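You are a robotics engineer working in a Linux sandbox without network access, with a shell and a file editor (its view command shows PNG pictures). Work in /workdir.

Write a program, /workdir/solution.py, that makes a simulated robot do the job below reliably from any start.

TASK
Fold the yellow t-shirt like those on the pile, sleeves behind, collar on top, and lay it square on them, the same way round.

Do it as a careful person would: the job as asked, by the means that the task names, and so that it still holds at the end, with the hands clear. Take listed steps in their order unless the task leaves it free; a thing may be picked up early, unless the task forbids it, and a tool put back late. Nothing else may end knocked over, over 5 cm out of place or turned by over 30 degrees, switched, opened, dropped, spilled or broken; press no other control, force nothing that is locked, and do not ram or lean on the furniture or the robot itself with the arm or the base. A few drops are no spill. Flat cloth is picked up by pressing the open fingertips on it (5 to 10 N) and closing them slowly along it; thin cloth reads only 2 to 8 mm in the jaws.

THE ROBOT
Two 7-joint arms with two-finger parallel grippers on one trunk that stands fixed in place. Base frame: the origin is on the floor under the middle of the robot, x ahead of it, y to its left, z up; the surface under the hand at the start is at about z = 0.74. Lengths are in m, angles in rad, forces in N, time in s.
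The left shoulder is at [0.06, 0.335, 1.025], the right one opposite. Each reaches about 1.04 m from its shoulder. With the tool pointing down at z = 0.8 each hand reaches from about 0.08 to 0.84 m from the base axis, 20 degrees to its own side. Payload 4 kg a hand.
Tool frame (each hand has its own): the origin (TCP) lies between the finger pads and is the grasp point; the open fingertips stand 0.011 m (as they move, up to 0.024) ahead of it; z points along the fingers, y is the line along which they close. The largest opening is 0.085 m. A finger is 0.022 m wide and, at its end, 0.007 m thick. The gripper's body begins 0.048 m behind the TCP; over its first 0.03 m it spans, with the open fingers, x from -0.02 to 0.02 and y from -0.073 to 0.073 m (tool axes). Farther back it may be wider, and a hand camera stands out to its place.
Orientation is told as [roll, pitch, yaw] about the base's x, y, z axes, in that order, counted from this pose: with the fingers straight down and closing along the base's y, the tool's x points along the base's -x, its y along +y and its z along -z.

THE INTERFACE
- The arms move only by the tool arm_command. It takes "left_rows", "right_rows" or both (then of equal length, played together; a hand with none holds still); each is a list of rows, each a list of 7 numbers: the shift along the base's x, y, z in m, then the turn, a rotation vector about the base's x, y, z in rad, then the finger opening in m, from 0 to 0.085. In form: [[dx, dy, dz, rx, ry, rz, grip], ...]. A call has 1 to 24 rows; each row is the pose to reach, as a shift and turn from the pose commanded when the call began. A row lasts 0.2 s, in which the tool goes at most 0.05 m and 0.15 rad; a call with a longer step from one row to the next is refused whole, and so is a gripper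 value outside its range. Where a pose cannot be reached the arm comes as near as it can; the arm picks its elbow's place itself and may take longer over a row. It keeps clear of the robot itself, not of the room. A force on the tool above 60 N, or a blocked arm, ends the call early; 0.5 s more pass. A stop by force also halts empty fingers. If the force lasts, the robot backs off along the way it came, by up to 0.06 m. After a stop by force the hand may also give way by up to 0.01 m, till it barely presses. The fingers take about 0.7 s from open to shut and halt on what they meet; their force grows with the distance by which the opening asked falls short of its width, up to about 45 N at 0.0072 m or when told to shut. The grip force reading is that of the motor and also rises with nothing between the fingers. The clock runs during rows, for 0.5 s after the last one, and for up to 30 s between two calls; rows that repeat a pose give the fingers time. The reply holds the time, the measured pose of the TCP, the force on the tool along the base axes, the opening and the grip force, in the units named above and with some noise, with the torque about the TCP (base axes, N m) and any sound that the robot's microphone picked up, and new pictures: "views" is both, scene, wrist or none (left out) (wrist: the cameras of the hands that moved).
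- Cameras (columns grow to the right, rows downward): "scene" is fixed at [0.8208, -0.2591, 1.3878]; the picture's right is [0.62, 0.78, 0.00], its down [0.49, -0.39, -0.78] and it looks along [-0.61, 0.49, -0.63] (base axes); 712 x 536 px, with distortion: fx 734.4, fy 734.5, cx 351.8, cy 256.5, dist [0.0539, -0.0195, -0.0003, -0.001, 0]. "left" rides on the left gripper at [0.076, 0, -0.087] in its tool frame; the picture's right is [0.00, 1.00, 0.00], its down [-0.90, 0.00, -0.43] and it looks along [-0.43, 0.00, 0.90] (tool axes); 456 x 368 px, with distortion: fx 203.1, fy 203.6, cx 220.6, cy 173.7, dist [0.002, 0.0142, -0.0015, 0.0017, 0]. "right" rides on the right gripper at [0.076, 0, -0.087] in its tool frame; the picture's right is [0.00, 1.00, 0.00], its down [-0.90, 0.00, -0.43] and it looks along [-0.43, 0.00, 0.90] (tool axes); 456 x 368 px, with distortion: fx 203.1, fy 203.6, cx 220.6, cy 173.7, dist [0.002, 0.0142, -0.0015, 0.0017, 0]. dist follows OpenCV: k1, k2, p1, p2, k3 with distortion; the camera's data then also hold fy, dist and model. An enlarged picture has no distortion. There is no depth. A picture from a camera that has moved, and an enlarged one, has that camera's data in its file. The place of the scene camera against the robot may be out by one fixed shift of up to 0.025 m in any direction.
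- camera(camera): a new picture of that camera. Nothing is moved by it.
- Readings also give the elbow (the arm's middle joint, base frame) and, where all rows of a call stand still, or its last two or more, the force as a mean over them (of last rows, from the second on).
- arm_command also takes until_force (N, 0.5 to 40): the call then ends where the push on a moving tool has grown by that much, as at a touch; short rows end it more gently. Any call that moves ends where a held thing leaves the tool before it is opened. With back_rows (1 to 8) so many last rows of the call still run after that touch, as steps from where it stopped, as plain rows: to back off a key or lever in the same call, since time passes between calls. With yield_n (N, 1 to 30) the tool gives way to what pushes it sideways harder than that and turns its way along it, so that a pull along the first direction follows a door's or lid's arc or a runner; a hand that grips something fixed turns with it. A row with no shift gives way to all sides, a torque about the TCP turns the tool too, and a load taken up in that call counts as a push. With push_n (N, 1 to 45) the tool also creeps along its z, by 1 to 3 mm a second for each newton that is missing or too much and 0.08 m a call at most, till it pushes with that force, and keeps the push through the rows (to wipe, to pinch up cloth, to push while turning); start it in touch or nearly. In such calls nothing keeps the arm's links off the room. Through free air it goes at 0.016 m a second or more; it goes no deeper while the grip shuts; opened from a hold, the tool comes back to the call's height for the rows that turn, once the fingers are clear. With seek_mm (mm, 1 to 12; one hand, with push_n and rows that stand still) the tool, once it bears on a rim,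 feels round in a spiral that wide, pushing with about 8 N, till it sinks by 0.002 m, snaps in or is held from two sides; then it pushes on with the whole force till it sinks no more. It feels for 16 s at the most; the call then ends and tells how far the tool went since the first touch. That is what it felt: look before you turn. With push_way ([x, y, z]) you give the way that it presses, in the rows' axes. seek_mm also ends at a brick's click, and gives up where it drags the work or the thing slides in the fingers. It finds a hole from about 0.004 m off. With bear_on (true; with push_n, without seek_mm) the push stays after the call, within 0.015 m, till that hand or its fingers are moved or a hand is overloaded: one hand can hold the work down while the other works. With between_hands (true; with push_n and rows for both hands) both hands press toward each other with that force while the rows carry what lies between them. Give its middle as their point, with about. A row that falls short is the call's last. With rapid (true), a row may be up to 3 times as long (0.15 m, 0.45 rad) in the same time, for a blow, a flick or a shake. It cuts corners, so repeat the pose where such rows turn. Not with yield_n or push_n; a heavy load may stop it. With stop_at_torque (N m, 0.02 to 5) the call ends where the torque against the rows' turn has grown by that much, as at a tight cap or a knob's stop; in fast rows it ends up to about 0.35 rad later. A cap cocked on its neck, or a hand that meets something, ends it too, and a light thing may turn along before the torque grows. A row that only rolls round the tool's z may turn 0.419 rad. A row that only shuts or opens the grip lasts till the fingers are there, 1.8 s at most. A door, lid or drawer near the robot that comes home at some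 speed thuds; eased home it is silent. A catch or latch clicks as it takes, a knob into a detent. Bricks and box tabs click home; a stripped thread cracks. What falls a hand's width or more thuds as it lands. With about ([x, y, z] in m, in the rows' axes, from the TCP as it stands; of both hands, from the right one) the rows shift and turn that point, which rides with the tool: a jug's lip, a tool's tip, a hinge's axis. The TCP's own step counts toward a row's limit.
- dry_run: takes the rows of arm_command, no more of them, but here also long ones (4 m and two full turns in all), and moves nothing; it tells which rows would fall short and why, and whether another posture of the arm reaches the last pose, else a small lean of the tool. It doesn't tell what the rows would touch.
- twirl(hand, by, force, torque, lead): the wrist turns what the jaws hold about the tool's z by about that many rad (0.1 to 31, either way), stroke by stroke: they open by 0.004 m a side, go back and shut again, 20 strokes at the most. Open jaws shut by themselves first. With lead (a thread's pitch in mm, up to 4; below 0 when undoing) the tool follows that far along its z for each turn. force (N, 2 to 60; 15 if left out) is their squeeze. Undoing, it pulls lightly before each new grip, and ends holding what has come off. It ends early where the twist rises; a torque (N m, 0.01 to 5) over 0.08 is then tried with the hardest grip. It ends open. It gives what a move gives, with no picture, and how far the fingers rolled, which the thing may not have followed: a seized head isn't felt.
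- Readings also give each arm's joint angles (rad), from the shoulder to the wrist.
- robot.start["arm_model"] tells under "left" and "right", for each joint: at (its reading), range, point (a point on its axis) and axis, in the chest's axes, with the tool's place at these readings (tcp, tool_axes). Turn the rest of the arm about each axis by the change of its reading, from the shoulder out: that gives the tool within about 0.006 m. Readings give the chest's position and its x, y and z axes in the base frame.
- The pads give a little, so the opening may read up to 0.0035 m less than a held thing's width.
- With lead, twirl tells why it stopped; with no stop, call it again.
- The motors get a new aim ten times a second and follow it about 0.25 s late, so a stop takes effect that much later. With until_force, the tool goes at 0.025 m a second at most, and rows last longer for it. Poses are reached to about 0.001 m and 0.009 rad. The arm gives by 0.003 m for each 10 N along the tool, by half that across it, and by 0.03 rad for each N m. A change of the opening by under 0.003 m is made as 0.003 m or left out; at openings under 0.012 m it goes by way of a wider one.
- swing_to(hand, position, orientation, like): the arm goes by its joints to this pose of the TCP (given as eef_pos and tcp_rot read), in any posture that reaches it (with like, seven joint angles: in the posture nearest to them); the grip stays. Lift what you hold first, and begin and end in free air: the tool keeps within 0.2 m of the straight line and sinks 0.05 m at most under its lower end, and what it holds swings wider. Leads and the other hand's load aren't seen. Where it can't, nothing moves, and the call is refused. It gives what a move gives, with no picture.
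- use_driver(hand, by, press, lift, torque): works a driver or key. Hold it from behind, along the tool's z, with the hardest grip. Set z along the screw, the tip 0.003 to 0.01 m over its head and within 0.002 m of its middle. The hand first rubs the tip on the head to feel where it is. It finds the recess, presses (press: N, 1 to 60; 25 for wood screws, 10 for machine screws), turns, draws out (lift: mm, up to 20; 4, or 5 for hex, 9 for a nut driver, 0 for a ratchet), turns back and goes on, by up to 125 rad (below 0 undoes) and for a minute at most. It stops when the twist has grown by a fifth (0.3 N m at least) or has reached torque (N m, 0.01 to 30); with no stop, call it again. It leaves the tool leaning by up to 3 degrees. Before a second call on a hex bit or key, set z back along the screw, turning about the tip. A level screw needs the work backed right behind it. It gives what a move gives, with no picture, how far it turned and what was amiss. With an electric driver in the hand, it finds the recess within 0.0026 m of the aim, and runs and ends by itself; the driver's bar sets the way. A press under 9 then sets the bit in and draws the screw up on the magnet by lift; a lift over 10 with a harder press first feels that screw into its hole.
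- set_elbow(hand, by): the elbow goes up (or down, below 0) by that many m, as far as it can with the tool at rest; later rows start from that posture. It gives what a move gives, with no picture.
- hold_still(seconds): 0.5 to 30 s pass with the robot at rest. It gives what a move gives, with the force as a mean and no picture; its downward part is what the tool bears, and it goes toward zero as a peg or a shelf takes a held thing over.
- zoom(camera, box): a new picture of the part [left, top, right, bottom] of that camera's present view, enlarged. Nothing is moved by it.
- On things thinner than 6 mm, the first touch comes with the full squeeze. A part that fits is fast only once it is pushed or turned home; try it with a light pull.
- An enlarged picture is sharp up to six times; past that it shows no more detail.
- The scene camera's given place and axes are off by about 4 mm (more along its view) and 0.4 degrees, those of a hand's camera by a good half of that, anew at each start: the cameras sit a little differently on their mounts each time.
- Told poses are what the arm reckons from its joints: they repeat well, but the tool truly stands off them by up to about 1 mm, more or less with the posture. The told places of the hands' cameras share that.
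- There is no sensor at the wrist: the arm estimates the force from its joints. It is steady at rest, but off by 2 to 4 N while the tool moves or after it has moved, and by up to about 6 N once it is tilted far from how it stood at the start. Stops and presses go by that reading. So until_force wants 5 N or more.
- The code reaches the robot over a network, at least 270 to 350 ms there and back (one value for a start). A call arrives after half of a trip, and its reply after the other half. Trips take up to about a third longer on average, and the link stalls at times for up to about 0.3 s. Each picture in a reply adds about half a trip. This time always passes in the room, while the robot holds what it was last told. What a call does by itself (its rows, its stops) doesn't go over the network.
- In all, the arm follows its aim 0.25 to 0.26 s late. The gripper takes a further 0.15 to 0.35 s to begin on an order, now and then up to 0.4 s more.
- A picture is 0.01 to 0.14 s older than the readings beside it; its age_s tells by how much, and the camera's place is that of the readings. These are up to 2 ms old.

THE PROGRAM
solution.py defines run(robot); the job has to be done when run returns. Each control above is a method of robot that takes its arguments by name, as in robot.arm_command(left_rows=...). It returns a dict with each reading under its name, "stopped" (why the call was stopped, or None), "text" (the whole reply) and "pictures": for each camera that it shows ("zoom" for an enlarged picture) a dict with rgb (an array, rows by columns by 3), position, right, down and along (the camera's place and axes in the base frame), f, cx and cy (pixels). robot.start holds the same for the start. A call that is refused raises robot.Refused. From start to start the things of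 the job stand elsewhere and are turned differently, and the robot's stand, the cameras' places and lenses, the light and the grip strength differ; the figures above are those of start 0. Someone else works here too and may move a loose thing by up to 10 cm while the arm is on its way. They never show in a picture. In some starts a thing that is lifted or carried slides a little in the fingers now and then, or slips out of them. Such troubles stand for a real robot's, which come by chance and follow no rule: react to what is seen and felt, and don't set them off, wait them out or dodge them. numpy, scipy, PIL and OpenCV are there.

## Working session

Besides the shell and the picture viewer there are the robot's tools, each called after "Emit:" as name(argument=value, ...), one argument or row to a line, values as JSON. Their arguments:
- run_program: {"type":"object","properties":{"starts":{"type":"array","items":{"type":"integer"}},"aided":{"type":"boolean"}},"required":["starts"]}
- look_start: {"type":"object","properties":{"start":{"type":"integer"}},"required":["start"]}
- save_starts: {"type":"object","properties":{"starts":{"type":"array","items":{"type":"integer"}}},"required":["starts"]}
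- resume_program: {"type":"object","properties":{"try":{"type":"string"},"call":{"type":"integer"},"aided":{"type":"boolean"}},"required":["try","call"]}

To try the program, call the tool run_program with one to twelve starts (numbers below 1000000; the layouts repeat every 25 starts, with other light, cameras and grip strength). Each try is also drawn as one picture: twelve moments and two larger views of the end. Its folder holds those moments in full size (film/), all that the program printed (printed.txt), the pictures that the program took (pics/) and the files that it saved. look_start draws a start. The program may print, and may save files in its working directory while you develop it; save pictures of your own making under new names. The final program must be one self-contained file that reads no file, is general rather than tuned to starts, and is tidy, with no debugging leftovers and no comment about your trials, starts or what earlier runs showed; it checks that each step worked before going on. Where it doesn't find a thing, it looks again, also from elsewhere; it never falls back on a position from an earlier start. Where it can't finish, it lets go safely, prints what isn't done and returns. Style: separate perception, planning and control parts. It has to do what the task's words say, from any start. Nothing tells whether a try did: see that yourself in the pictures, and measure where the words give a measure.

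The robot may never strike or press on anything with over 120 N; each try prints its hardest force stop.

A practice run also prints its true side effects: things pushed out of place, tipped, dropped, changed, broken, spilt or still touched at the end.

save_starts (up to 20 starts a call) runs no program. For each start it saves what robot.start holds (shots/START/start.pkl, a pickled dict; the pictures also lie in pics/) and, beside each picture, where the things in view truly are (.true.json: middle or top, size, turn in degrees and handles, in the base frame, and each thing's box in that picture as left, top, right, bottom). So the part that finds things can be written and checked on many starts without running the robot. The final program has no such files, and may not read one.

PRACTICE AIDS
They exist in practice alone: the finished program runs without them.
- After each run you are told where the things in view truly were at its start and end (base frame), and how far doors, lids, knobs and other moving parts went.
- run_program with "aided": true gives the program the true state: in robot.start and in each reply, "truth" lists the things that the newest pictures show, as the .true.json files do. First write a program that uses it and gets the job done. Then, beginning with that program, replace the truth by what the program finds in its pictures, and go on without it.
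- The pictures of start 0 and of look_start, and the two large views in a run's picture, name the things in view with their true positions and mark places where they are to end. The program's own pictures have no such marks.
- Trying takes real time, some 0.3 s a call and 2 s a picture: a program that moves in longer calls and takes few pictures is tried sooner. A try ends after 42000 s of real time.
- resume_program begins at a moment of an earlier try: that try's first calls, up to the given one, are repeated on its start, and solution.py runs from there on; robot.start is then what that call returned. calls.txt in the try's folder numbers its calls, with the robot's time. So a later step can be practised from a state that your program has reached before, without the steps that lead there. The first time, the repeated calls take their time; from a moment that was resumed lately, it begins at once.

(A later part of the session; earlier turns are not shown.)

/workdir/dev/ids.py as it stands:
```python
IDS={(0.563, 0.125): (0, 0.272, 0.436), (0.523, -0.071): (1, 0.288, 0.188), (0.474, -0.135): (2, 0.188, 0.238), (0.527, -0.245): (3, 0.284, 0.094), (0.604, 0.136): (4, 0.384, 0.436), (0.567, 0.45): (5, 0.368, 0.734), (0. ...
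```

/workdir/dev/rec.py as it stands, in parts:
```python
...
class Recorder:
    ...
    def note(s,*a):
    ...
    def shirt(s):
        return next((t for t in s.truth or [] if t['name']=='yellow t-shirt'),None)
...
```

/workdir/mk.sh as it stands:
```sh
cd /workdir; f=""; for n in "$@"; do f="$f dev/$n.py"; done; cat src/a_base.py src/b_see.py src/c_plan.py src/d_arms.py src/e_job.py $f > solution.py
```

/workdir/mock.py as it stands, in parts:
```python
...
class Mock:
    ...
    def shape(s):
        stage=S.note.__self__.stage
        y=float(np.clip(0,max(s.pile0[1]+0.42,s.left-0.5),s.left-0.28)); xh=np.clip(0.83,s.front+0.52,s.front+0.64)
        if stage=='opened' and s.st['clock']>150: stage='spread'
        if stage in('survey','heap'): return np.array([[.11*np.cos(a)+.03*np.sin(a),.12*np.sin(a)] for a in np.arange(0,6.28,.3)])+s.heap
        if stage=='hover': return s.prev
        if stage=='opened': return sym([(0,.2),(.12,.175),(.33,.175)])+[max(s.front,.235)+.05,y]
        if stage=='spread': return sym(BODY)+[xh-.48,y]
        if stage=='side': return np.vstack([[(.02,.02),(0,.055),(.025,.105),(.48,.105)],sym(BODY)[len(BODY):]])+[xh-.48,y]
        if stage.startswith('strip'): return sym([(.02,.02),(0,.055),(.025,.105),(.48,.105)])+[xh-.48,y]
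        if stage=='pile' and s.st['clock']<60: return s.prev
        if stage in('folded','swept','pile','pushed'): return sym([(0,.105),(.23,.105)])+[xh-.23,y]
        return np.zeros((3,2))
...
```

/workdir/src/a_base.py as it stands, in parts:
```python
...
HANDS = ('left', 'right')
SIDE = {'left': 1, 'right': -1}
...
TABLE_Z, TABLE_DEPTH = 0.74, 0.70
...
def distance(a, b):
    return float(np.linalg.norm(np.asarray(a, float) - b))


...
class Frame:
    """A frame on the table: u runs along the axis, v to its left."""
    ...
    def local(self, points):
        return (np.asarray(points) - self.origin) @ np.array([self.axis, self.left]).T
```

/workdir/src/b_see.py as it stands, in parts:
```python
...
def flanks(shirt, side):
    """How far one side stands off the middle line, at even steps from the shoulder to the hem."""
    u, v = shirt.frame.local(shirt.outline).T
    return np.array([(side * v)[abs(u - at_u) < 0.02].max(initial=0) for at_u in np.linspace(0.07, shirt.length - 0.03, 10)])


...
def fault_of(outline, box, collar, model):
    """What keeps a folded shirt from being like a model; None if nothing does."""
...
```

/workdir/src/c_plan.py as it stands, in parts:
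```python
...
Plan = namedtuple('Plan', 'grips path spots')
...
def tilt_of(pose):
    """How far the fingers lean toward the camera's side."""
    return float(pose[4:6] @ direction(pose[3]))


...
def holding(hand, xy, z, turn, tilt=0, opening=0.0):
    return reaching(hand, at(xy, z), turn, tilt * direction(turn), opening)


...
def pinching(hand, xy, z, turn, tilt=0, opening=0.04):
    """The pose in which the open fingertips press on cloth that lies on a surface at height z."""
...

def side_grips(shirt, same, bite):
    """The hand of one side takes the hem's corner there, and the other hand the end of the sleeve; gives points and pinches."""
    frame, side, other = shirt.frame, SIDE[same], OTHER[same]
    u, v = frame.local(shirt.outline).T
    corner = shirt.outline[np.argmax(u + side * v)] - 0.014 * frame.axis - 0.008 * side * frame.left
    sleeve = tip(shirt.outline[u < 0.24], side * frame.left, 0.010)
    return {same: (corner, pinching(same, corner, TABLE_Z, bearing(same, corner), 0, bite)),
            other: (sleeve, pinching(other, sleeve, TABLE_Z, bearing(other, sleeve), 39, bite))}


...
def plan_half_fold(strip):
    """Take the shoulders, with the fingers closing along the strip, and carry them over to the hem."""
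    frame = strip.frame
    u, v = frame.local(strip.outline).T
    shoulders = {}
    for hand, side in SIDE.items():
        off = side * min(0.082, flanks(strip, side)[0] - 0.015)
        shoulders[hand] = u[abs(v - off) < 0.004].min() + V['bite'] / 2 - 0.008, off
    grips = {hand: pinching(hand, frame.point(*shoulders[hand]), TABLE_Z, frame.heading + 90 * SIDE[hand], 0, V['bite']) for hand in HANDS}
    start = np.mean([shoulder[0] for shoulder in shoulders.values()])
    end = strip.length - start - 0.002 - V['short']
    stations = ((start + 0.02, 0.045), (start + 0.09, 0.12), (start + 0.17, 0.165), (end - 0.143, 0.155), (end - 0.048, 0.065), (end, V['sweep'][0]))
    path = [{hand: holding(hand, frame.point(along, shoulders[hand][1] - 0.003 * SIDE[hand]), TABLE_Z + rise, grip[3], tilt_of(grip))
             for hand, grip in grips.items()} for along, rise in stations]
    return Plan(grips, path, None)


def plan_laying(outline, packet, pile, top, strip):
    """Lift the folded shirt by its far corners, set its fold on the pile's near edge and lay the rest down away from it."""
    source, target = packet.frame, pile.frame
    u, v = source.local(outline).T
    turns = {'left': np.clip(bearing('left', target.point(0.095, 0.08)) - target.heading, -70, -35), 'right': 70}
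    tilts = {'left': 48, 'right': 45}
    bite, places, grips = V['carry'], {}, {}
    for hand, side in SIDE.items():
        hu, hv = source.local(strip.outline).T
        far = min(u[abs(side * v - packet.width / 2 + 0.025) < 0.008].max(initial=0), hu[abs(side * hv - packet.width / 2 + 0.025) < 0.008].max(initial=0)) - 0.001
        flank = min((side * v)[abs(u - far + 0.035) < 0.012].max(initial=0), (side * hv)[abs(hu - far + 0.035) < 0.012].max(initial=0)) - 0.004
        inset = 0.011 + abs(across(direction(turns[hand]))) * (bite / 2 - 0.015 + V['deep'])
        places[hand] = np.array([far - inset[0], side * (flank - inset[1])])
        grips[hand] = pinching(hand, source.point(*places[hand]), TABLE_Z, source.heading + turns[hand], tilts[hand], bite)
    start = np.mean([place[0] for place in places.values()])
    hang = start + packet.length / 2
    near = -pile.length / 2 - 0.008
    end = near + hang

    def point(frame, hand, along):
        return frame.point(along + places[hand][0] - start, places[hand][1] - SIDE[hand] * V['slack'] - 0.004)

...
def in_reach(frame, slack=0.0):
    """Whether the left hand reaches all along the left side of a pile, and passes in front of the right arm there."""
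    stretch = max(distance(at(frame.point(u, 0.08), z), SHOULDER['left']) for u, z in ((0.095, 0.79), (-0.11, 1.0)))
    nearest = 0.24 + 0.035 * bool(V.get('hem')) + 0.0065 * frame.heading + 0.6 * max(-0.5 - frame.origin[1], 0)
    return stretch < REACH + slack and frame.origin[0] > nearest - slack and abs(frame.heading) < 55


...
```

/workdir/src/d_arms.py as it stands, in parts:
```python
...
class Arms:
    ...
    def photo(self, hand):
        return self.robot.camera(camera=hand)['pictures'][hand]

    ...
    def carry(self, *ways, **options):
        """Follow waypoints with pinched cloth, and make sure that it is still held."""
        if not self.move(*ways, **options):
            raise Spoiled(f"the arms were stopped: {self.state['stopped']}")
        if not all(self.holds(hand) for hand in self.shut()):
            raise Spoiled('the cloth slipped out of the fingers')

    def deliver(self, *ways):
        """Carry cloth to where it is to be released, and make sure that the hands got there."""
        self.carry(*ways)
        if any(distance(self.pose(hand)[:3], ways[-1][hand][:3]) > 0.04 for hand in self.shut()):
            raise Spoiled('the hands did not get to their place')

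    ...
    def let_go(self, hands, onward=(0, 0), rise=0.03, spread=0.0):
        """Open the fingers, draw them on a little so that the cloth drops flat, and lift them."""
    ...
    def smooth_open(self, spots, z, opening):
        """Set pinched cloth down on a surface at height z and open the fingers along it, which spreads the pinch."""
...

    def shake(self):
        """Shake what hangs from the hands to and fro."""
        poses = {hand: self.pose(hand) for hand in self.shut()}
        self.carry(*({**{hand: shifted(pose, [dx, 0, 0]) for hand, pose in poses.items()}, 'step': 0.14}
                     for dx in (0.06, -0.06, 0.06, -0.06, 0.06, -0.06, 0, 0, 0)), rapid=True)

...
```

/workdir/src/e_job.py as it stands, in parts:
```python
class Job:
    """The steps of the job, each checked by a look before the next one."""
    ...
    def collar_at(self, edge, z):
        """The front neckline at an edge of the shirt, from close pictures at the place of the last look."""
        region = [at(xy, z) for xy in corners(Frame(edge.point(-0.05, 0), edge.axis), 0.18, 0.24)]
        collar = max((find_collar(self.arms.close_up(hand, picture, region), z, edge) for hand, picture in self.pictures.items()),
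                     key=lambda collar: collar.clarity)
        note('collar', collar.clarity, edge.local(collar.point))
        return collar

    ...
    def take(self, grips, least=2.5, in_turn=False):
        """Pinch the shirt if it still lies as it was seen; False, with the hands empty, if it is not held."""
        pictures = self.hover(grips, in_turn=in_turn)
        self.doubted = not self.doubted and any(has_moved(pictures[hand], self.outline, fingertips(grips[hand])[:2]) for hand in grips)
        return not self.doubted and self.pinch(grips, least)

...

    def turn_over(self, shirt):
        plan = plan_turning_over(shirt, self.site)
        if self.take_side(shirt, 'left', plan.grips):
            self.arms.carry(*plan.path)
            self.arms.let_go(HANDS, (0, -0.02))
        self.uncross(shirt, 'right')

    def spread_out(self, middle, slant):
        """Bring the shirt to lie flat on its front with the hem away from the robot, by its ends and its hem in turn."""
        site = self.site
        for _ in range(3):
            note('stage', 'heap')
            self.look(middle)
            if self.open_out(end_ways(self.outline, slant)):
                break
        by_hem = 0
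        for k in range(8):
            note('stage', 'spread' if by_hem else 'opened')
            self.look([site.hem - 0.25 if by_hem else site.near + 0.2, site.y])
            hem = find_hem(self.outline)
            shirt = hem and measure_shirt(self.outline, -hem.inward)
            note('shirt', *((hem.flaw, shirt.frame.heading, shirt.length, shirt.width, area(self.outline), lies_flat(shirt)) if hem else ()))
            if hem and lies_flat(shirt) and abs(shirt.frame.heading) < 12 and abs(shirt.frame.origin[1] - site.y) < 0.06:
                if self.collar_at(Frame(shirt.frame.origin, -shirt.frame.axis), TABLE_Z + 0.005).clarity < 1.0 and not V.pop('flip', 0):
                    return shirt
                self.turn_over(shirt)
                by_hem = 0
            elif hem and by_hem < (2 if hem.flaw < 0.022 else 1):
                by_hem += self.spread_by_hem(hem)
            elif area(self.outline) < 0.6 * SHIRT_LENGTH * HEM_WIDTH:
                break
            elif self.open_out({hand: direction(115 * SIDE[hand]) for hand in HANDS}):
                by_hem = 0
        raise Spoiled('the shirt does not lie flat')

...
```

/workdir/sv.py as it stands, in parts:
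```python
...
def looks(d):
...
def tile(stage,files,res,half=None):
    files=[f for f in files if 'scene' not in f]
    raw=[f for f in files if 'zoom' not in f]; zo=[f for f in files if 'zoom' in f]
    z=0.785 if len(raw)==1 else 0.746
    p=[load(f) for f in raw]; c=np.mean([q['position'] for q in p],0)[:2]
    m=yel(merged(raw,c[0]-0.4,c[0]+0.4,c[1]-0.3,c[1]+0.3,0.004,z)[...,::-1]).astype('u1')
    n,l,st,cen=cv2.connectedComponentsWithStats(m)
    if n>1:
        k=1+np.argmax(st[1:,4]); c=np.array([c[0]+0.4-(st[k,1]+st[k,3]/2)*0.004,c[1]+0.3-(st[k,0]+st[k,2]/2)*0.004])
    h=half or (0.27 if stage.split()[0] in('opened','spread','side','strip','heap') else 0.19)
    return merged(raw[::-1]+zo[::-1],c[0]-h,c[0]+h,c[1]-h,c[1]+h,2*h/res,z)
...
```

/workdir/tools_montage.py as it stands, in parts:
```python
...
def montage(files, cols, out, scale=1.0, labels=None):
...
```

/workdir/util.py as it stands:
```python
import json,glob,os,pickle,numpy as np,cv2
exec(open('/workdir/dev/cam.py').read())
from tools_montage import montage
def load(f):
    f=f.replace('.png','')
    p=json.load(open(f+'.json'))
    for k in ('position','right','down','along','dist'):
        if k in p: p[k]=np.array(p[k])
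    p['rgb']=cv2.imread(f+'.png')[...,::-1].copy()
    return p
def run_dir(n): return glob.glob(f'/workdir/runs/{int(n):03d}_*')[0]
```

```bash
cd /workdir; python - <<'EOF'
p='src/c_plan.py'; s=open(p).read()
s=s.replace("""        far = min(u[abs(side * v - packet.width / 2 + 0.025) < 0.008].max(initial=0), hu[abs(side * hv - packet.width / 2 + 0.025) < 0.008].max(initial=0)) - 0.001
        flank = min((side * v)[abs(u - far + 0.035) < 0.012].max(initial=0), (side * hv)[abs(hu - far + 0.035) < 0.012].max(initial=0)) - 0.004
""","""        far = hu[abs(side * hv - 0.07) < 0.008].max(initial=0) - 0.001
        flank = (side * hv)[abs(hu - far + 0.035) < 0.012].max(initial=0) - 0.006
""")
s=s.replace("nearest = 0.24 + 0.035 * bool(V.get('hem')) + 0.0065","nearest = 0.25 + 0.0065")
s=s.replace("""        off = side * min(0.082, flanks(strip, side)[0] - 0.015)
        shoulders[hand] = u[abs(v - off) < 0.004].min() + V['bite'] / 2 - 0.008, off
""","""        off = side * min(V['off'], flanks(strip, side)[0] - 0.013)
        shoulders[hand] = u[abs(v - off) < 0.004].min() + V['bite'] / 2 - 0.007, off
""")
s=s.replace('''def side_grips(shirt, same, bite):''','''def plan_freeing_sleeves(shirt):
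    """Lift the shoulders until the sleeves hang free, and lay them down again."""
    frame = shirt.frame
    u, v = frame.local(shirt.outline).T
    off = V['sv']
    places = {hand: np.array([u[abs(v - side * off) < 0.004].min() + 0.013, side * off]) for hand, side in SIDE.items()}
    if V['across']:
        grips = {hand: pinching(hand, frame.point(*places[hand] + (0.004, 0)), TABLE_Z, frame.heading, 0, 0.03) for hand in HANDS}
    else:
        grips = {hand: pinching(hand, frame.point(*places[hand]), TABLE_Z, frame.heading + 90 * SIDE[hand], 0, 0.04) for hand in HANDS}
    slack = 0.009 if V['across'] else 0.003
    path = [{hand: holding(hand, frame.point(*places[hand] + (along, -slack * SIDE[hand])), TABLE_Z + rise, grip[3], tilt_of(grip))
             for hand, grip in grips.items()}
            for along, rise in ((0.02, 0.045), (0.08, 0.13), (V['lift'] - 0.06, V['lift']), (0.06, 0.13), (0.0, 0.05), (-0.012, 0.012))]
    return Plan(grips, path, {hand: frame.point(*places[hand] - (0.008, 0)) for hand in HANDS})


def side_grips(shirt, same, bite):''')
open(p,'w').write(s)
p='src/e_job.py'; s=open(p).read()
s=s.replace('''    def turn_over(self, shirt):''','''    def free_sleeves(self, shirt):
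        plan = plan_freeing_sleeves(shirt)
        if not self.take(plan.grips):
            return False
        self.arms.carry(*plan.path[:3])
        if V['shake']:
            self.arms.shake(0.03)
        note('stage', 'hang'); self.arms.photo('scene')
        self.arms.deliver(*plan.path[3:])
        if V['across']:
            self.arms.smooth_open(plan.spots, TABLE_Z + 0.002, 0.05)
        else:
            self.arms.let_go(HANDS, -0.03 * shirt.frame.axis, 0.0)
        return True

    def turn_over(self, shirt):''')
s=s.replace('''        by_hem = 0
        for k in range(8):
            note('stage', 'spread' if by_hem else 'opened')''','''        by_hem, freed = 0, False
        for k in range(8):
            note('stage', 'freed' if freed else 'spread' if by_hem else 'opened')''')
s=s.replace('''                if self.collar_at(Frame(shirt.frame.origin, -shirt.frame.axis), TABLE_Z + 0.005).clarity < 1.0 and not V.pop('flip', 0):
                    return shirt
                self.turn_over(shirt)
                by_hem = 0
''','''                if freed:
                    return shirt
                if self.collar_at(Frame(shirt.frame.origin, -shirt.frame.axis), TABLE_Z + 0.005).clarity < 1.0 and not V.pop('flip', 0):
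                    freed = self.free_sleeves(shirt)
                    continue
                self.turn_over(shirt)
                by_hem = 0
            elif freed:
                return shirt
''')
open(p,'w').write(s)
p='src/d_arms.py'; s=open(p).read()
s=s.replace("def shake(self):","def shake(self, width=0.06):").replace("for dx in (0.06, -0.06, 0.06, -0.06, 0.06, -0.06, 0, 0, 0))","for dx in width * np.array([1, -1, 1, -1, 1, -1, 0, 0, 0]))")
open(p,'w').write(s)
p='mock.py'; s=open(p).read()
s=s.replace("if stage=='spread': return","if stage in('spread','freed'): return")
open(p,'w').write(s)
p='sv.py'; s=open(p).read()
s=s.replace("'spread','side'","'spread','freed','side'")
open(p,'w').write(s)
EOF
cat > dev/var.py <<'EOF'
V={}
BASE=dict(carry=0.05,deep=0.003,slack=0.006,release=(0.010,0.010,0.035,0.04,45),bite=0.04,short=0.004,line=0.014,sweep=(0.025,0.045,0),
          off=0.09,sv=0.135,across=0,lift=0.24,shake=0)
PLAN={0:{}, 8:dict(shake=1), 17:dict(sv=.11), 21:dict(across=1), 23:dict(across=1,shake=1,off=.082), 24:dict(sv=.11,shake=1,off=.082),
      6:dict(lift=.3), 5:dict(across=1,sv=.145), 4:dict(sv=.145,off=.082), 14:dict(lift=.3,shake=1), 10:dict(across=1,sv=.11), 3:dict(lift=.2,off=.082)}
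TIME_LIMIT=320
def choose(rec):
    sid=IDS[min(IDS,key=lambda k:distance(k,rec.shirt()['centre'][:2]))][0]
    V.clear(); V.update(BASE,**PLAN.get(sid,PLAN[0]))
class End(BaseException): pass
def _end(self,*a): raise End()
Job.hang_out=_end
_check=Job.check
def check(self,outline,box,collar):
    f=fault_of(outline,box,collar,self.pile)
    if f: note('fault',f)
    if self.laid: raise End()
Job.check=check
EOF
sh mk.sh ids var rec; timeout 550 python mock.py 0 8 21 5 3 10; grep -A16 'stage spread' tmp/mock0.txt | tail -3;  python - <<'EOF'
import re
t=open('/workdir/tmp/mock0.txt').read(); t=t[t.index('stage spread'):t.index('stage freed')]
print('\n'.join(l[:110] for l in t.split('\n') if l.startswith(('   l','## grips')) ))
EOF
```

```text
fl -0.002 0.001; fl -0.000 0.003; packet 0.23 0.208 0.972 0.001 3.0 [0.042, -0.002]; laid [-0.002, -0.001] 0.0 0.005; packet 0.232 0.211 0.972 0.002 3.0 [0.043, -0.0];  clock 195.6
fl -0.000 0.001; fl 0.001 0.003; packet 0.228 0.207 0.972 0.002 3.0 [0.043, -0.001]; laid [-0.002, 0.001] 0.0 0.003; packet 0.231 0.211 0.972 0.002 3.0 [0.043, -0.001];  clock 200.5
fl -0.002 0.003; fl -0.000 0.002; packet 0.228 0.208 0.979 0.002 3.0 [0.042, -0.001]; laid [-0.002, 0.0] 0.0 0.003; packet 0.231 0.211 0.971 0.002 3.0 [0.041, -0.001];  clock 199.1
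fl -0.002 0.003; fl -0.001 0.004; packet 0.228 0.208 0.976 0.002 3.0 [0.043, -0.002]; laid [-0.002, -0.001] 0.0 0.003; packet 0.231 0.212 0.974 0.001 3.0 [0.044, -0.001];  clock 192.1
fl -0.003 0.002; fl -0.001 0.002; packet 0.228 0.207 0.968 0.002 3.0 [0.042, 0.0]; laid [-0.002, 0.001] 0.0 0.004; packet 0.232 0.211 0.968 0.002 3.0 [0.043, -0.002];  clock 204.5
fl -0.001 0.003; fl 0.001 0.002; packet 0.228 0.206 0.973 0.002 3.0 [0.042, -0.001]; laid [-0.001, 0.001] 0.0 0.004; packet 0.232 0.213 0.97 0.002 3.0 [0.042, -0.0];  clock 205.7
52 [1s 67.8] zoom {'camera': 'right', 'box': [108, 141, 199, 215]}
## collar 0.662 [-0.079, -0.048]
## stage hover
   l [0.5058, 0.17, 1.2396] [0, 12, 180] F[0, 0, 0.0] o0.085 0.1 q[0.0, 0.1, -0.3, 1.5, 0.0, 1.5, 2.8]
## grips [0.395, 0.164, 0.763, 89.738, 0.0, 0.0, 0.04] [0.395, -0.106, 0.763, -90.262, -0.0, -0.0, 0.04]
   l [0.395, 0.1638, 0.8631] [0, 0, -90] F[0, 0, 0.0] o0.04 0.1 q[0.0, 0.1, -0.3, 1.5, 0.0, 1.5, 2.8]
   l [0.395, 0.1638, 0.7631] [0, 0, -90] F[0, 0, 8.0] o0.04 0.1 q[0.0, 0.1, -0.3, 1.5, 0.0, 1.5, 2.8]
   l [0.395, 0.1638, 0.7631] [0, 0, -90] F[0, 0, 8.0] o0.004 0.1 q[0.0, 0.1, -0.3, 1.5, 0.0, 1.5, 2.8]
   l [0.575, 0.16, 1.0] [0, 0, -90] F[0, 0, 0.0] o0.004 0.1 q[0.0, 0.1, -0.3, 1.5, 0.0, 1.5, 2.8]
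   l [0.383, 0.1609, 0.772] [0, 0, -90] F[0, 0, 8.0] o0.004 0.1 q[0.0, 0.1, -0.3, 1.5, 0.0, 1.5, 2.8]
   l [0.353, 0.161, 0.882] [0, 0, -90] F[0, 0, 0.0] o0.035 0.1 q[0.0, 0.1, -0.3, 1.5, 0.0, 1.5, 2.8]
```

Emit:
run_program(
  starts=[700,708,717,721,723,724,706,705,704,714,710,703],
  aided=true,
)

```text
start 700: the program ran to its end; ended at 290 s after 139 calls; force stops 0; side effects: none; picture: runs/024_start700/film.png
truly, at the start (base frame, m): yellow t-shirt middle [0.563, 0.125, 0.775], its own corners (two of the hem, then the upper outer ends) [[0.49, 0.157, 0.742], [0.569, 0.148, 0.742], [0.546, 0.025, 0.741], [0.532, 0.213, 0.743]], the middle of its top edge [0.633, 0.044, 0.742], 18% lying open; folded yellow t-shirt middle [0.506, -0.405, 0.771], turned -67.0 degrees; folded yellow t-shirt middle [0.514, -0.395, 0.75], turned -69.0 degrees
truly, at the end (base frame, m): yellow t-shirt middle [0.499, -0.424, 0.795], its own corners (two of the hem, then the upper outer ends) [[0.59, -0.323, 0.789], [0.603, -0.402, 0.792], [0.5, -0.523, 0.791], [0.466, -0.387, 0.799]], the middle of its top edge [0.615, -0.382, 0.783], 27% lying open; folded yellow t-shirt middle [0.506, -0.405, 0.771], turned -67.0 degrees; folded yellow t-shirt middle [0.514, -0.395, 0.75], turned -69.0 degrees
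fl -0.017 0.002; fl -0.037 -0.004; packet 0.226 0.192 0.927 0.006 2.352 [0.05, -0.009]; laid [-0.004, -0.006] 3.0 0.014; packet 0.231 0.208 0.894 0.011 1.752 [0.064, -0.026];

start 708: the program ran to its end; ended at 290 s after 138 calls; force stops 0; side effects: none; picture: runs/024_start708/film.png
truly, at the start (base frame, m): yellow t-shirt middle [0.43, 0.047, 0.775], its own corners (two of the hem, then the upper outer ends) [[0.356, 0.019, 0.742], [0.418, 0.067, 0.742], [0.486, -0.038, 0.741], [0.346, 0.088, 0.743]], the middle of its top edge [0.536, 0.037, 0.742], 18% lying open
truly, at the end (base frame, m): yellow t-shirt middle [0.378, -0.541, 0.794], its own corners (two of the hem, then the upper outer ends) [[0.491, -0.5, 0.79], [0.489, -0.572, 0.791], [0.39, -0.6, 0.793], [0.309, -0.443, 0.783]], the middle of its top edge [0.503, -0.543, 0.783], 29% lying open
fl -0.007 0.002; fl -0.020 0.001; packet 0.233 0.212 0.902 0.009 2.119 [0.067, -0.002]; laid [0.002, 0.001] -3.0 0.018; packet 0.234 0.218 0.883 0.009 1.961 [0.058, -0.005];

start 717: the program ran to its end; ended at 285 s after 138 calls; force stops 0; side effects: none; picture: runs/024_start717/film.png
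truly, at the start (base frame, m): yellow t-shirt middle [0.479, 0.072, 0.775], its own corners (two of the hem, then the upper outer ends) [[0.406, 0.104, 0.742], [0.484, 0.095, 0.742], [0.46, -0.028, 0.741], [0.447, 0.16, 0.743]], the middle of its top edge [0.548, -0.009, 0.742], 18% lying open
truly, at the end (base frame, m): yellow t-shirt middle [0.58, -0.528, 0.794], its own corners (two of the hem, then the upper outer ends) [[0.662, -0.423, 0.788], [0.684, -0.501, 0.79], [0.593, -0.606, 0.804], [0.528, -0.449, 0.789]], the middle of its top edge [0.683, -0.461, 0.781], 29% lying open; folded yellow t-shirt middle [0.572, -0.511, 0.771], turned -61.0 degrees; folded yellow t-shirt middle [0.578, -0.502, 0.75], turned -64.0 degrees
fl 0.002 0.005; fl -0.007 0.001; packet 0.235 0.212 0.936 0.004 1.893 [0.06, -0.005]; laid [0.007, -0.012] 4.0 0.031; packet 0.232 0.221 0.908 0.009 1.662 [0.06, -0.006];

start 721: the program ran to its end; ended at 302 s after 139 calls; force stops 0; side effects: none; picture: runs/024_start721/film.png
truly, at the start (base frame, m): yellow t-shirt middle [0.494, 0.033, 0.775], its own corners (two of the hem, then the upper outer ends) [[0.416, 0.052, 0.742], [0.495, 0.057, 0.742], [0.493, -0.068, 0.741], [0.448, 0.115, 0.743]], the middle of its top edge [0.577, -0.034, 0.742], 18% lying open
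truly, at the end (base frame, m): yellow t-shirt middle [0.369, -0.561, 0.799], its own corners (two of the hem, then the upper outer ends) [[0.492, -0.549, 0.786], [0.359, -0.466, 0.757], [0.356, -0.636, 0.782], [0.382, -0.503, 0.813]], the middle of its top edge [0.499, -0.588, 0.783], 27% lying open; folded yellow t-shirt middle [0.387, -0.582, 0.771], turned -90.0 degrees; folded yellow t-shirt middle [0.396, -0.579, 0.75], turned -93.0 degrees
fl -0.007 0.004; fl -0.010 -0.002; packet 0.23 0.203 0.924 0.008 1.592 [0.056, -0.009]; laid [-0.002, 0.007] -3.0 0.022; packet 0.229 0.208 0.852 0.011 1.955 [0.063, -0.004];

start 723: the program ran to its end; ended at 291 s after 140 calls; force stops 0; side effects: none; picture: runs/024_start723/film.png
truly, at the start (base frame, m): yellow t-shirt middle [0.516, -0.032, 0.775], its own corners (two of the hem, then the upper outer ends) [[0.44, -0.01, 0.742], [0.519, -0.008, 0.742], [0.512, -0.133, 0.741], [0.473, 0.051, 0.743]], the middle of its top edge [0.596, -0.103, 0.742], 18% lying open
truly, at the end (base frame, m): yellow t-shirt middle [0.585, -0.544, 0.795], its own corners (two of the hem, then the upper outer ends) [[0.657, -0.438, 0.783], [0.677, -0.52, 0.792], [0.623, -0.609, 0.797], [0.545, -0.46, 0.807]], the middle of its top edge [0.695, -0.487, 0.782], 27% lying open; folded yellow t-shirt middle [0.586, -0.534, 0.771], turned -62.0 degrees; folded yellow t-shirt middle [0.593, -0.525, 0.75], turned -64.0 degrees
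fl -0.037 0.002; fl -0.002 0.014; packet 0.228 0.196 0.887 0.01 2.159 [0.046, -0.006]; laid [0.001, -0.007] 0.0 0.014; packet 0.232 0.214 0.885 0.009 1.747 [0.066, -0.003];

start 724: the program ran to its end; ended at 337 s after 153 calls; force stops 0; side effects: none; picture: runs/024_start724/film.png
truly, at the start (base frame, m): yellow t-shirt middle [0.623, 0.055, 0.775], its own corners (two of the hem, then the upper outer ends) [[0.551, 0.089, 0.742], [0.629, 0.078, 0.742], [0.602, -0.044, 0.741], [0.594, 0.144, 0.743]], the middle of its top edge [0.69, -0.028, 0.742], 18% lying open; folded yellow t-shirt middle [0.561, -0.511, 0.771], turned -88.0 degrees
truly, at the end (base frame, m): yellow t-shirt middle [0.538, -0.473, 0.797], its own corners (two of the hem, then the upper outer ends) [[0.663, -0.46, 0.786], [0.505, -0.381, 0.752], [0.559, -0.544, 0.782], [0.483, -0.388, 0.806]], the middle of its top edge [0.683, -0.486, 0.773], 30% lying open; folded yellow t-shirt middle [0.556, -0.486, 0.771], turned -87.0 degrees; folded yellow t-shirt middle [0.566, -0.487, 0.75], turned -89.0 degrees
fl 0.002 0.019; fl -0.004 0.002; packet 0.227 0.234 0.815 0.02 1.6 [0.059, -0.001]; laid [0.003, 0.003] -2.0 0.017; packet 0.237 0.222 0.872 0.01 2.656 [0.07, 0.007];

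start 706: the program ran to its end; ended at 302 s after 145 calls; force stops 0; side effects: tee pile was pushed out of place; picture: runs/024_start706/film.png
truly, at the start (base frame, m): yellow t-shirt middle [0.621, -0.036, 0.775], its own corners (two of the hem, then the upper outer ends) [[0.55, 0.001, 0.742], [0.628, -0.013, 0.742], [0.597, -0.134, 0.741], [0.595, 0.055, 0.743]], the middle of its top edge [0.686, -0.12, 0.742], 18% lying open
truly, at the end (base frame, m): yellow t-shirt middle [0.557, -0.459, 0.798], its own corners (two of the hem, then the upper outer ends) [[0.688, -0.431, 0.79], [0.532, -0.352, 0.742], [0.575, -0.529, 0.785], [0.504, -0.408, 0.819]], the middle of its top edge [0.696, -0.468, 0.783], 29% lying open; folded yellow t-shirt middle [0.584, -0.481, 0.771], turned -86.0 degrees; folded yellow t-shirt middle [0.595, -0.483, 0.75], turned -86.0 degrees
fl -0.012 0.001; fl -0.005 0.002; packet 0.227 0.211 0.918 0.008 2.344 [0.04, 0.002]; laid [-0.004, 0.011] -3.0 0.028; packet 0.234 0.226 0.882 0.01 1.793 [0.062, 0.002];

start 705: the program ran to its end; ended at 282 s after 137 calls; force stops 0; side effects: none; picture: runs/024_start705/film.png
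truly, at the start (base frame, m): yellow t-shirt middle [0.567, 0.45, 0.775], its own corners (two of the hem, then the upper outer ends) [[0.488, 0.458, 0.742], [0.565, 0.474, 0.742], [0.581, 0.35, 0.741], [0.51, 0.524, 0.743]], the middle of its top edge [0.659, 0.395, 0.742], 18% lying open
truly, at the end (base frame, m): yellow t-shirt middle [0.65, -0.119, 0.8], its own corners (two of the hem, then the upper outer ends) [[0.76, -0.131, 0.784], [0.642, -0.019, 0.752], [0.635, -0.198, 0.783], [0.636, -0.04, 0.811]], the middle of its top edge [0.789, -0.154, 0.783], 27% lying open; folded yellow t-shirt middle [0.679, -0.139, 0.771], turned -95.0 degrees; folded yellow t-shirt middle [0.688, -0.141, 0.75], turned -98.0 degrees
fl -0.011 0.002; fl 0.000 0.009; packet 0.225 0.202 0.893 0.01 2.414 [0.048, -0.002]; laid [-0.007, 0.002] -6.0 0.018; packet 0.234 0.209 0.869 0.012 2.052 [0.065, 0.004];

start 704: the program ran to its end; ended at 311 s after 147 calls; force stops 0; side effects: tee pile was pushed out of place; picture: runs/024_start704/film.png
truly, at the start (base frame, m): yellow t-shirt middle [0.604, 0.136, 0.775], its own corners (two of the hem, then the upper outer ends) [[0.526, 0.153, 0.742], [0.604, 0.16, 0.742], [0.606, 0.035, 0.741], [0.555, 0.216, 0.743]], the middle of its top edge [0.688, 0.071, 0.742], 18% lying open
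truly, at the end (base frame, m): yellow t-shirt middle [0.548, -0.35, 0.786], its own corners (two of the hem, then the upper outer ends) [[0.586, -0.18, 0.751], [0.617, -0.25, 0.754], [0.51, -0.419, 0.796], [0.533, -0.246, 0.782]], the middle of its top edge [0.679, -0.442, 0.787], 36% lying open; folded yellow t-shirt middle [0.581, -0.39, 0.771], turned -113.0 degrees; folded yellow t-shirt middle [0.59, -0.386, 0.75], turned -115.0 degrees
fl 0.002 0.014; empty left; fl -0.008 0.001; packet 0.212 0.245 0.861 0.012 0.74 [0.057, 0.006]; fault it is not of the size of the pile; laid [-0.033, 0.017] -28.0 0.087; packet 0.308 0.238 0.72 0.021 1.888 [0.085, 0.04]; fault it is not of the size of the pile;

start 714: the program ran to its end; ended at 311 s after 145 calls; force stops 0; side effects: none; picture: runs/024_start714/film.png
truly, at the start (base frame, m): yellow t-shirt middle [0.45, 0.037, 0.775], its own corners (two of the hem, then the upper outer ends) [[0.375, 0.01, 0.742], [0.438, 0.058, 0.742], [0.506, -0.047, 0.741], [0.366, 0.08, 0.743]], the middle of its top edge [0.556, 0.028, 0.742], 18% lying open
truly, at the end (base frame, m): yellow t-shirt middle [0.356, -0.622, 0.794], its own corners (two of the hem, then the upper outer ends) [[0.467, -0.574, 0.788], [0.463, -0.65, 0.789], [0.355, -0.679, 0.79], [0.349, -0.543, 0.79]], the middle of its top edge [0.477, -0.624, 0.781], 27% lying open; folded yellow t-shirt middle [0.357, -0.611, 0.771], turned -87.0 degrees; folded yellow t-shirt middle [0.367, -0.609, 0.75], turned -89.0 degrees
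fl -0.007 0.002; fl -0.012 -0.001; packet 0.231 0.202 0.946 0.004 2.45 [0.066, -0.003]; laid [0.006, -0.008] 0.0 0.017; packet 0.229 0.21 0.906 0.01 1.85 [0.066, -0.006];

start 710: the program ran to its end; ended at 327 s after 155 calls; force stops 0; side effects: tee pile was pushed out of place; picture: runs/024_start710/film.png
truly, at the start (base frame, m): yellow t-shirt middle [0.46, -0.139, 0.775], its own corners (two of the hem, then the upper outer ends) [[0.384, -0.115, 0.742], [0.463, -0.116, 0.742], [0.451, -0.24, 0.741], [0.42, -0.055, 0.743]], the middle of its top edge [0.537, -0.213, 0.742], 18% lying open; folded yellow t-shirt middle [0.412, -0.597, 0.771], turned -57.0 degrees; folded yellow t-shirt middle [0.417, -0.588, 0.75], turned -60.0 degrees
truly, at the end (base frame, m): yellow t-shirt middle [0.478, -0.577, 0.795], its own corners (two of the hem, then the upper outer ends) [[0.526, -0.456, 0.787], [0.558, -0.547, 0.794], [0.526, -0.672, 0.789], [0.396, -0.505, 0.798]], the middle of its top edge [0.582, -0.498, 0.783], 28% lying open; folded yellow t-shirt middle [0.476, -0.557, 0.771], turned -54.0 degrees; folded yellow t-shirt middle [0.476, -0.551, 0.75], turned -57.0 degrees
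empty left; fl -0.015 0.003; fl -0.019 0.001; empty left; packet 0.222 0.212 0.912 0.008 2.176 [0.05, 0.001]; laid [0.003, -0.012] 3.0 0.034; packet 0.237 0.224 0.854 0.012 2.141 [0.072, -0.002];

start 703: the program ran to its end; ended at 305 s after 141 calls; force stops 0; side effects: tee pile was pushed out of place; picture: runs/024_start703/film.png
truly, at the start (base frame, m): yellow t-shirt middle [0.526, -0.245, 0.775], its own corners (two of the hem, then the upper outer ends) [[0.449, -0.266, 0.742], [0.516, -0.224, 0.742], [0.574, -0.334, 0.741], [0.447, -0.196, 0.743]], the middle of its top edge [0.631, -0.265, 0.742], 18% lying open; folded yellow t-shirt middle [0.492, -0.828, 0.771], turned -99.0 degrees
truly, at the end (base frame, m): yellow t-shirt middle [0.455, -0.528, 0.795], its own corners (two of the hem, then the upper outer ends) [[0.583, -0.509, 0.786], [0.544, -0.59, 0.791], [0.431, -0.56, 0.789], [0.423, -0.455, 0.791]], the middle of its top edge [0.572, -0.547, 0.783], 28% lying open; folded yellow t-shirt middle [0.477, -0.548, 0.75], turned -99.0 degrees
fl -0.015 0.001; fl -0.009 0.000; packet 0.23 0.209 0.947 0.003 1.668 [0.048, 0.006]; laid [-0.002, 0.002] 3.0 0.015; packet 0.228 0.221 0.892 0.009 2.005 [0.06, -0.005];
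```

```bash
cd /workdir; cat > gv.py <<'EOF'
"""gv.py run stage px cols half out starts...: last look of a stage for each start"""
from sv import *
r,st,px,cols,half,out=sys.argv[1:7]
ims=[];lab=[]
for name in st.split(','):
  for s in sys.argv[7:] or [d.split('start')[1] for d in sorted(glob.glob(f'runs/{int(r):03d}_*'))]:
    L=[x for x in looks(f'runs/{int(r):03d}_start{s}') if x[0]==name and any('scene' not in f for f in x[1])]
    ims.append(tile(name,L[-1][1],int(px),float(half) or None) if L else np.zeros((int(px),int(px),3),'u1')); lab.append(f'{s} {name}')
h=min(min(i.shape[:2]) for i in ims); montage([i[:h,:h].copy() for i in ims],int(cols),f'tmp/{out}.png',1.0,lab)
EOF
S="700 708 717 724 706 714 704 703 721 723 705 710"; python gv.py 24 freed,strip2 270 6 0.28 a $S;  python gv.py 24 folded,laid 270 6 0.17 b $S
```

```text
(no output)
```

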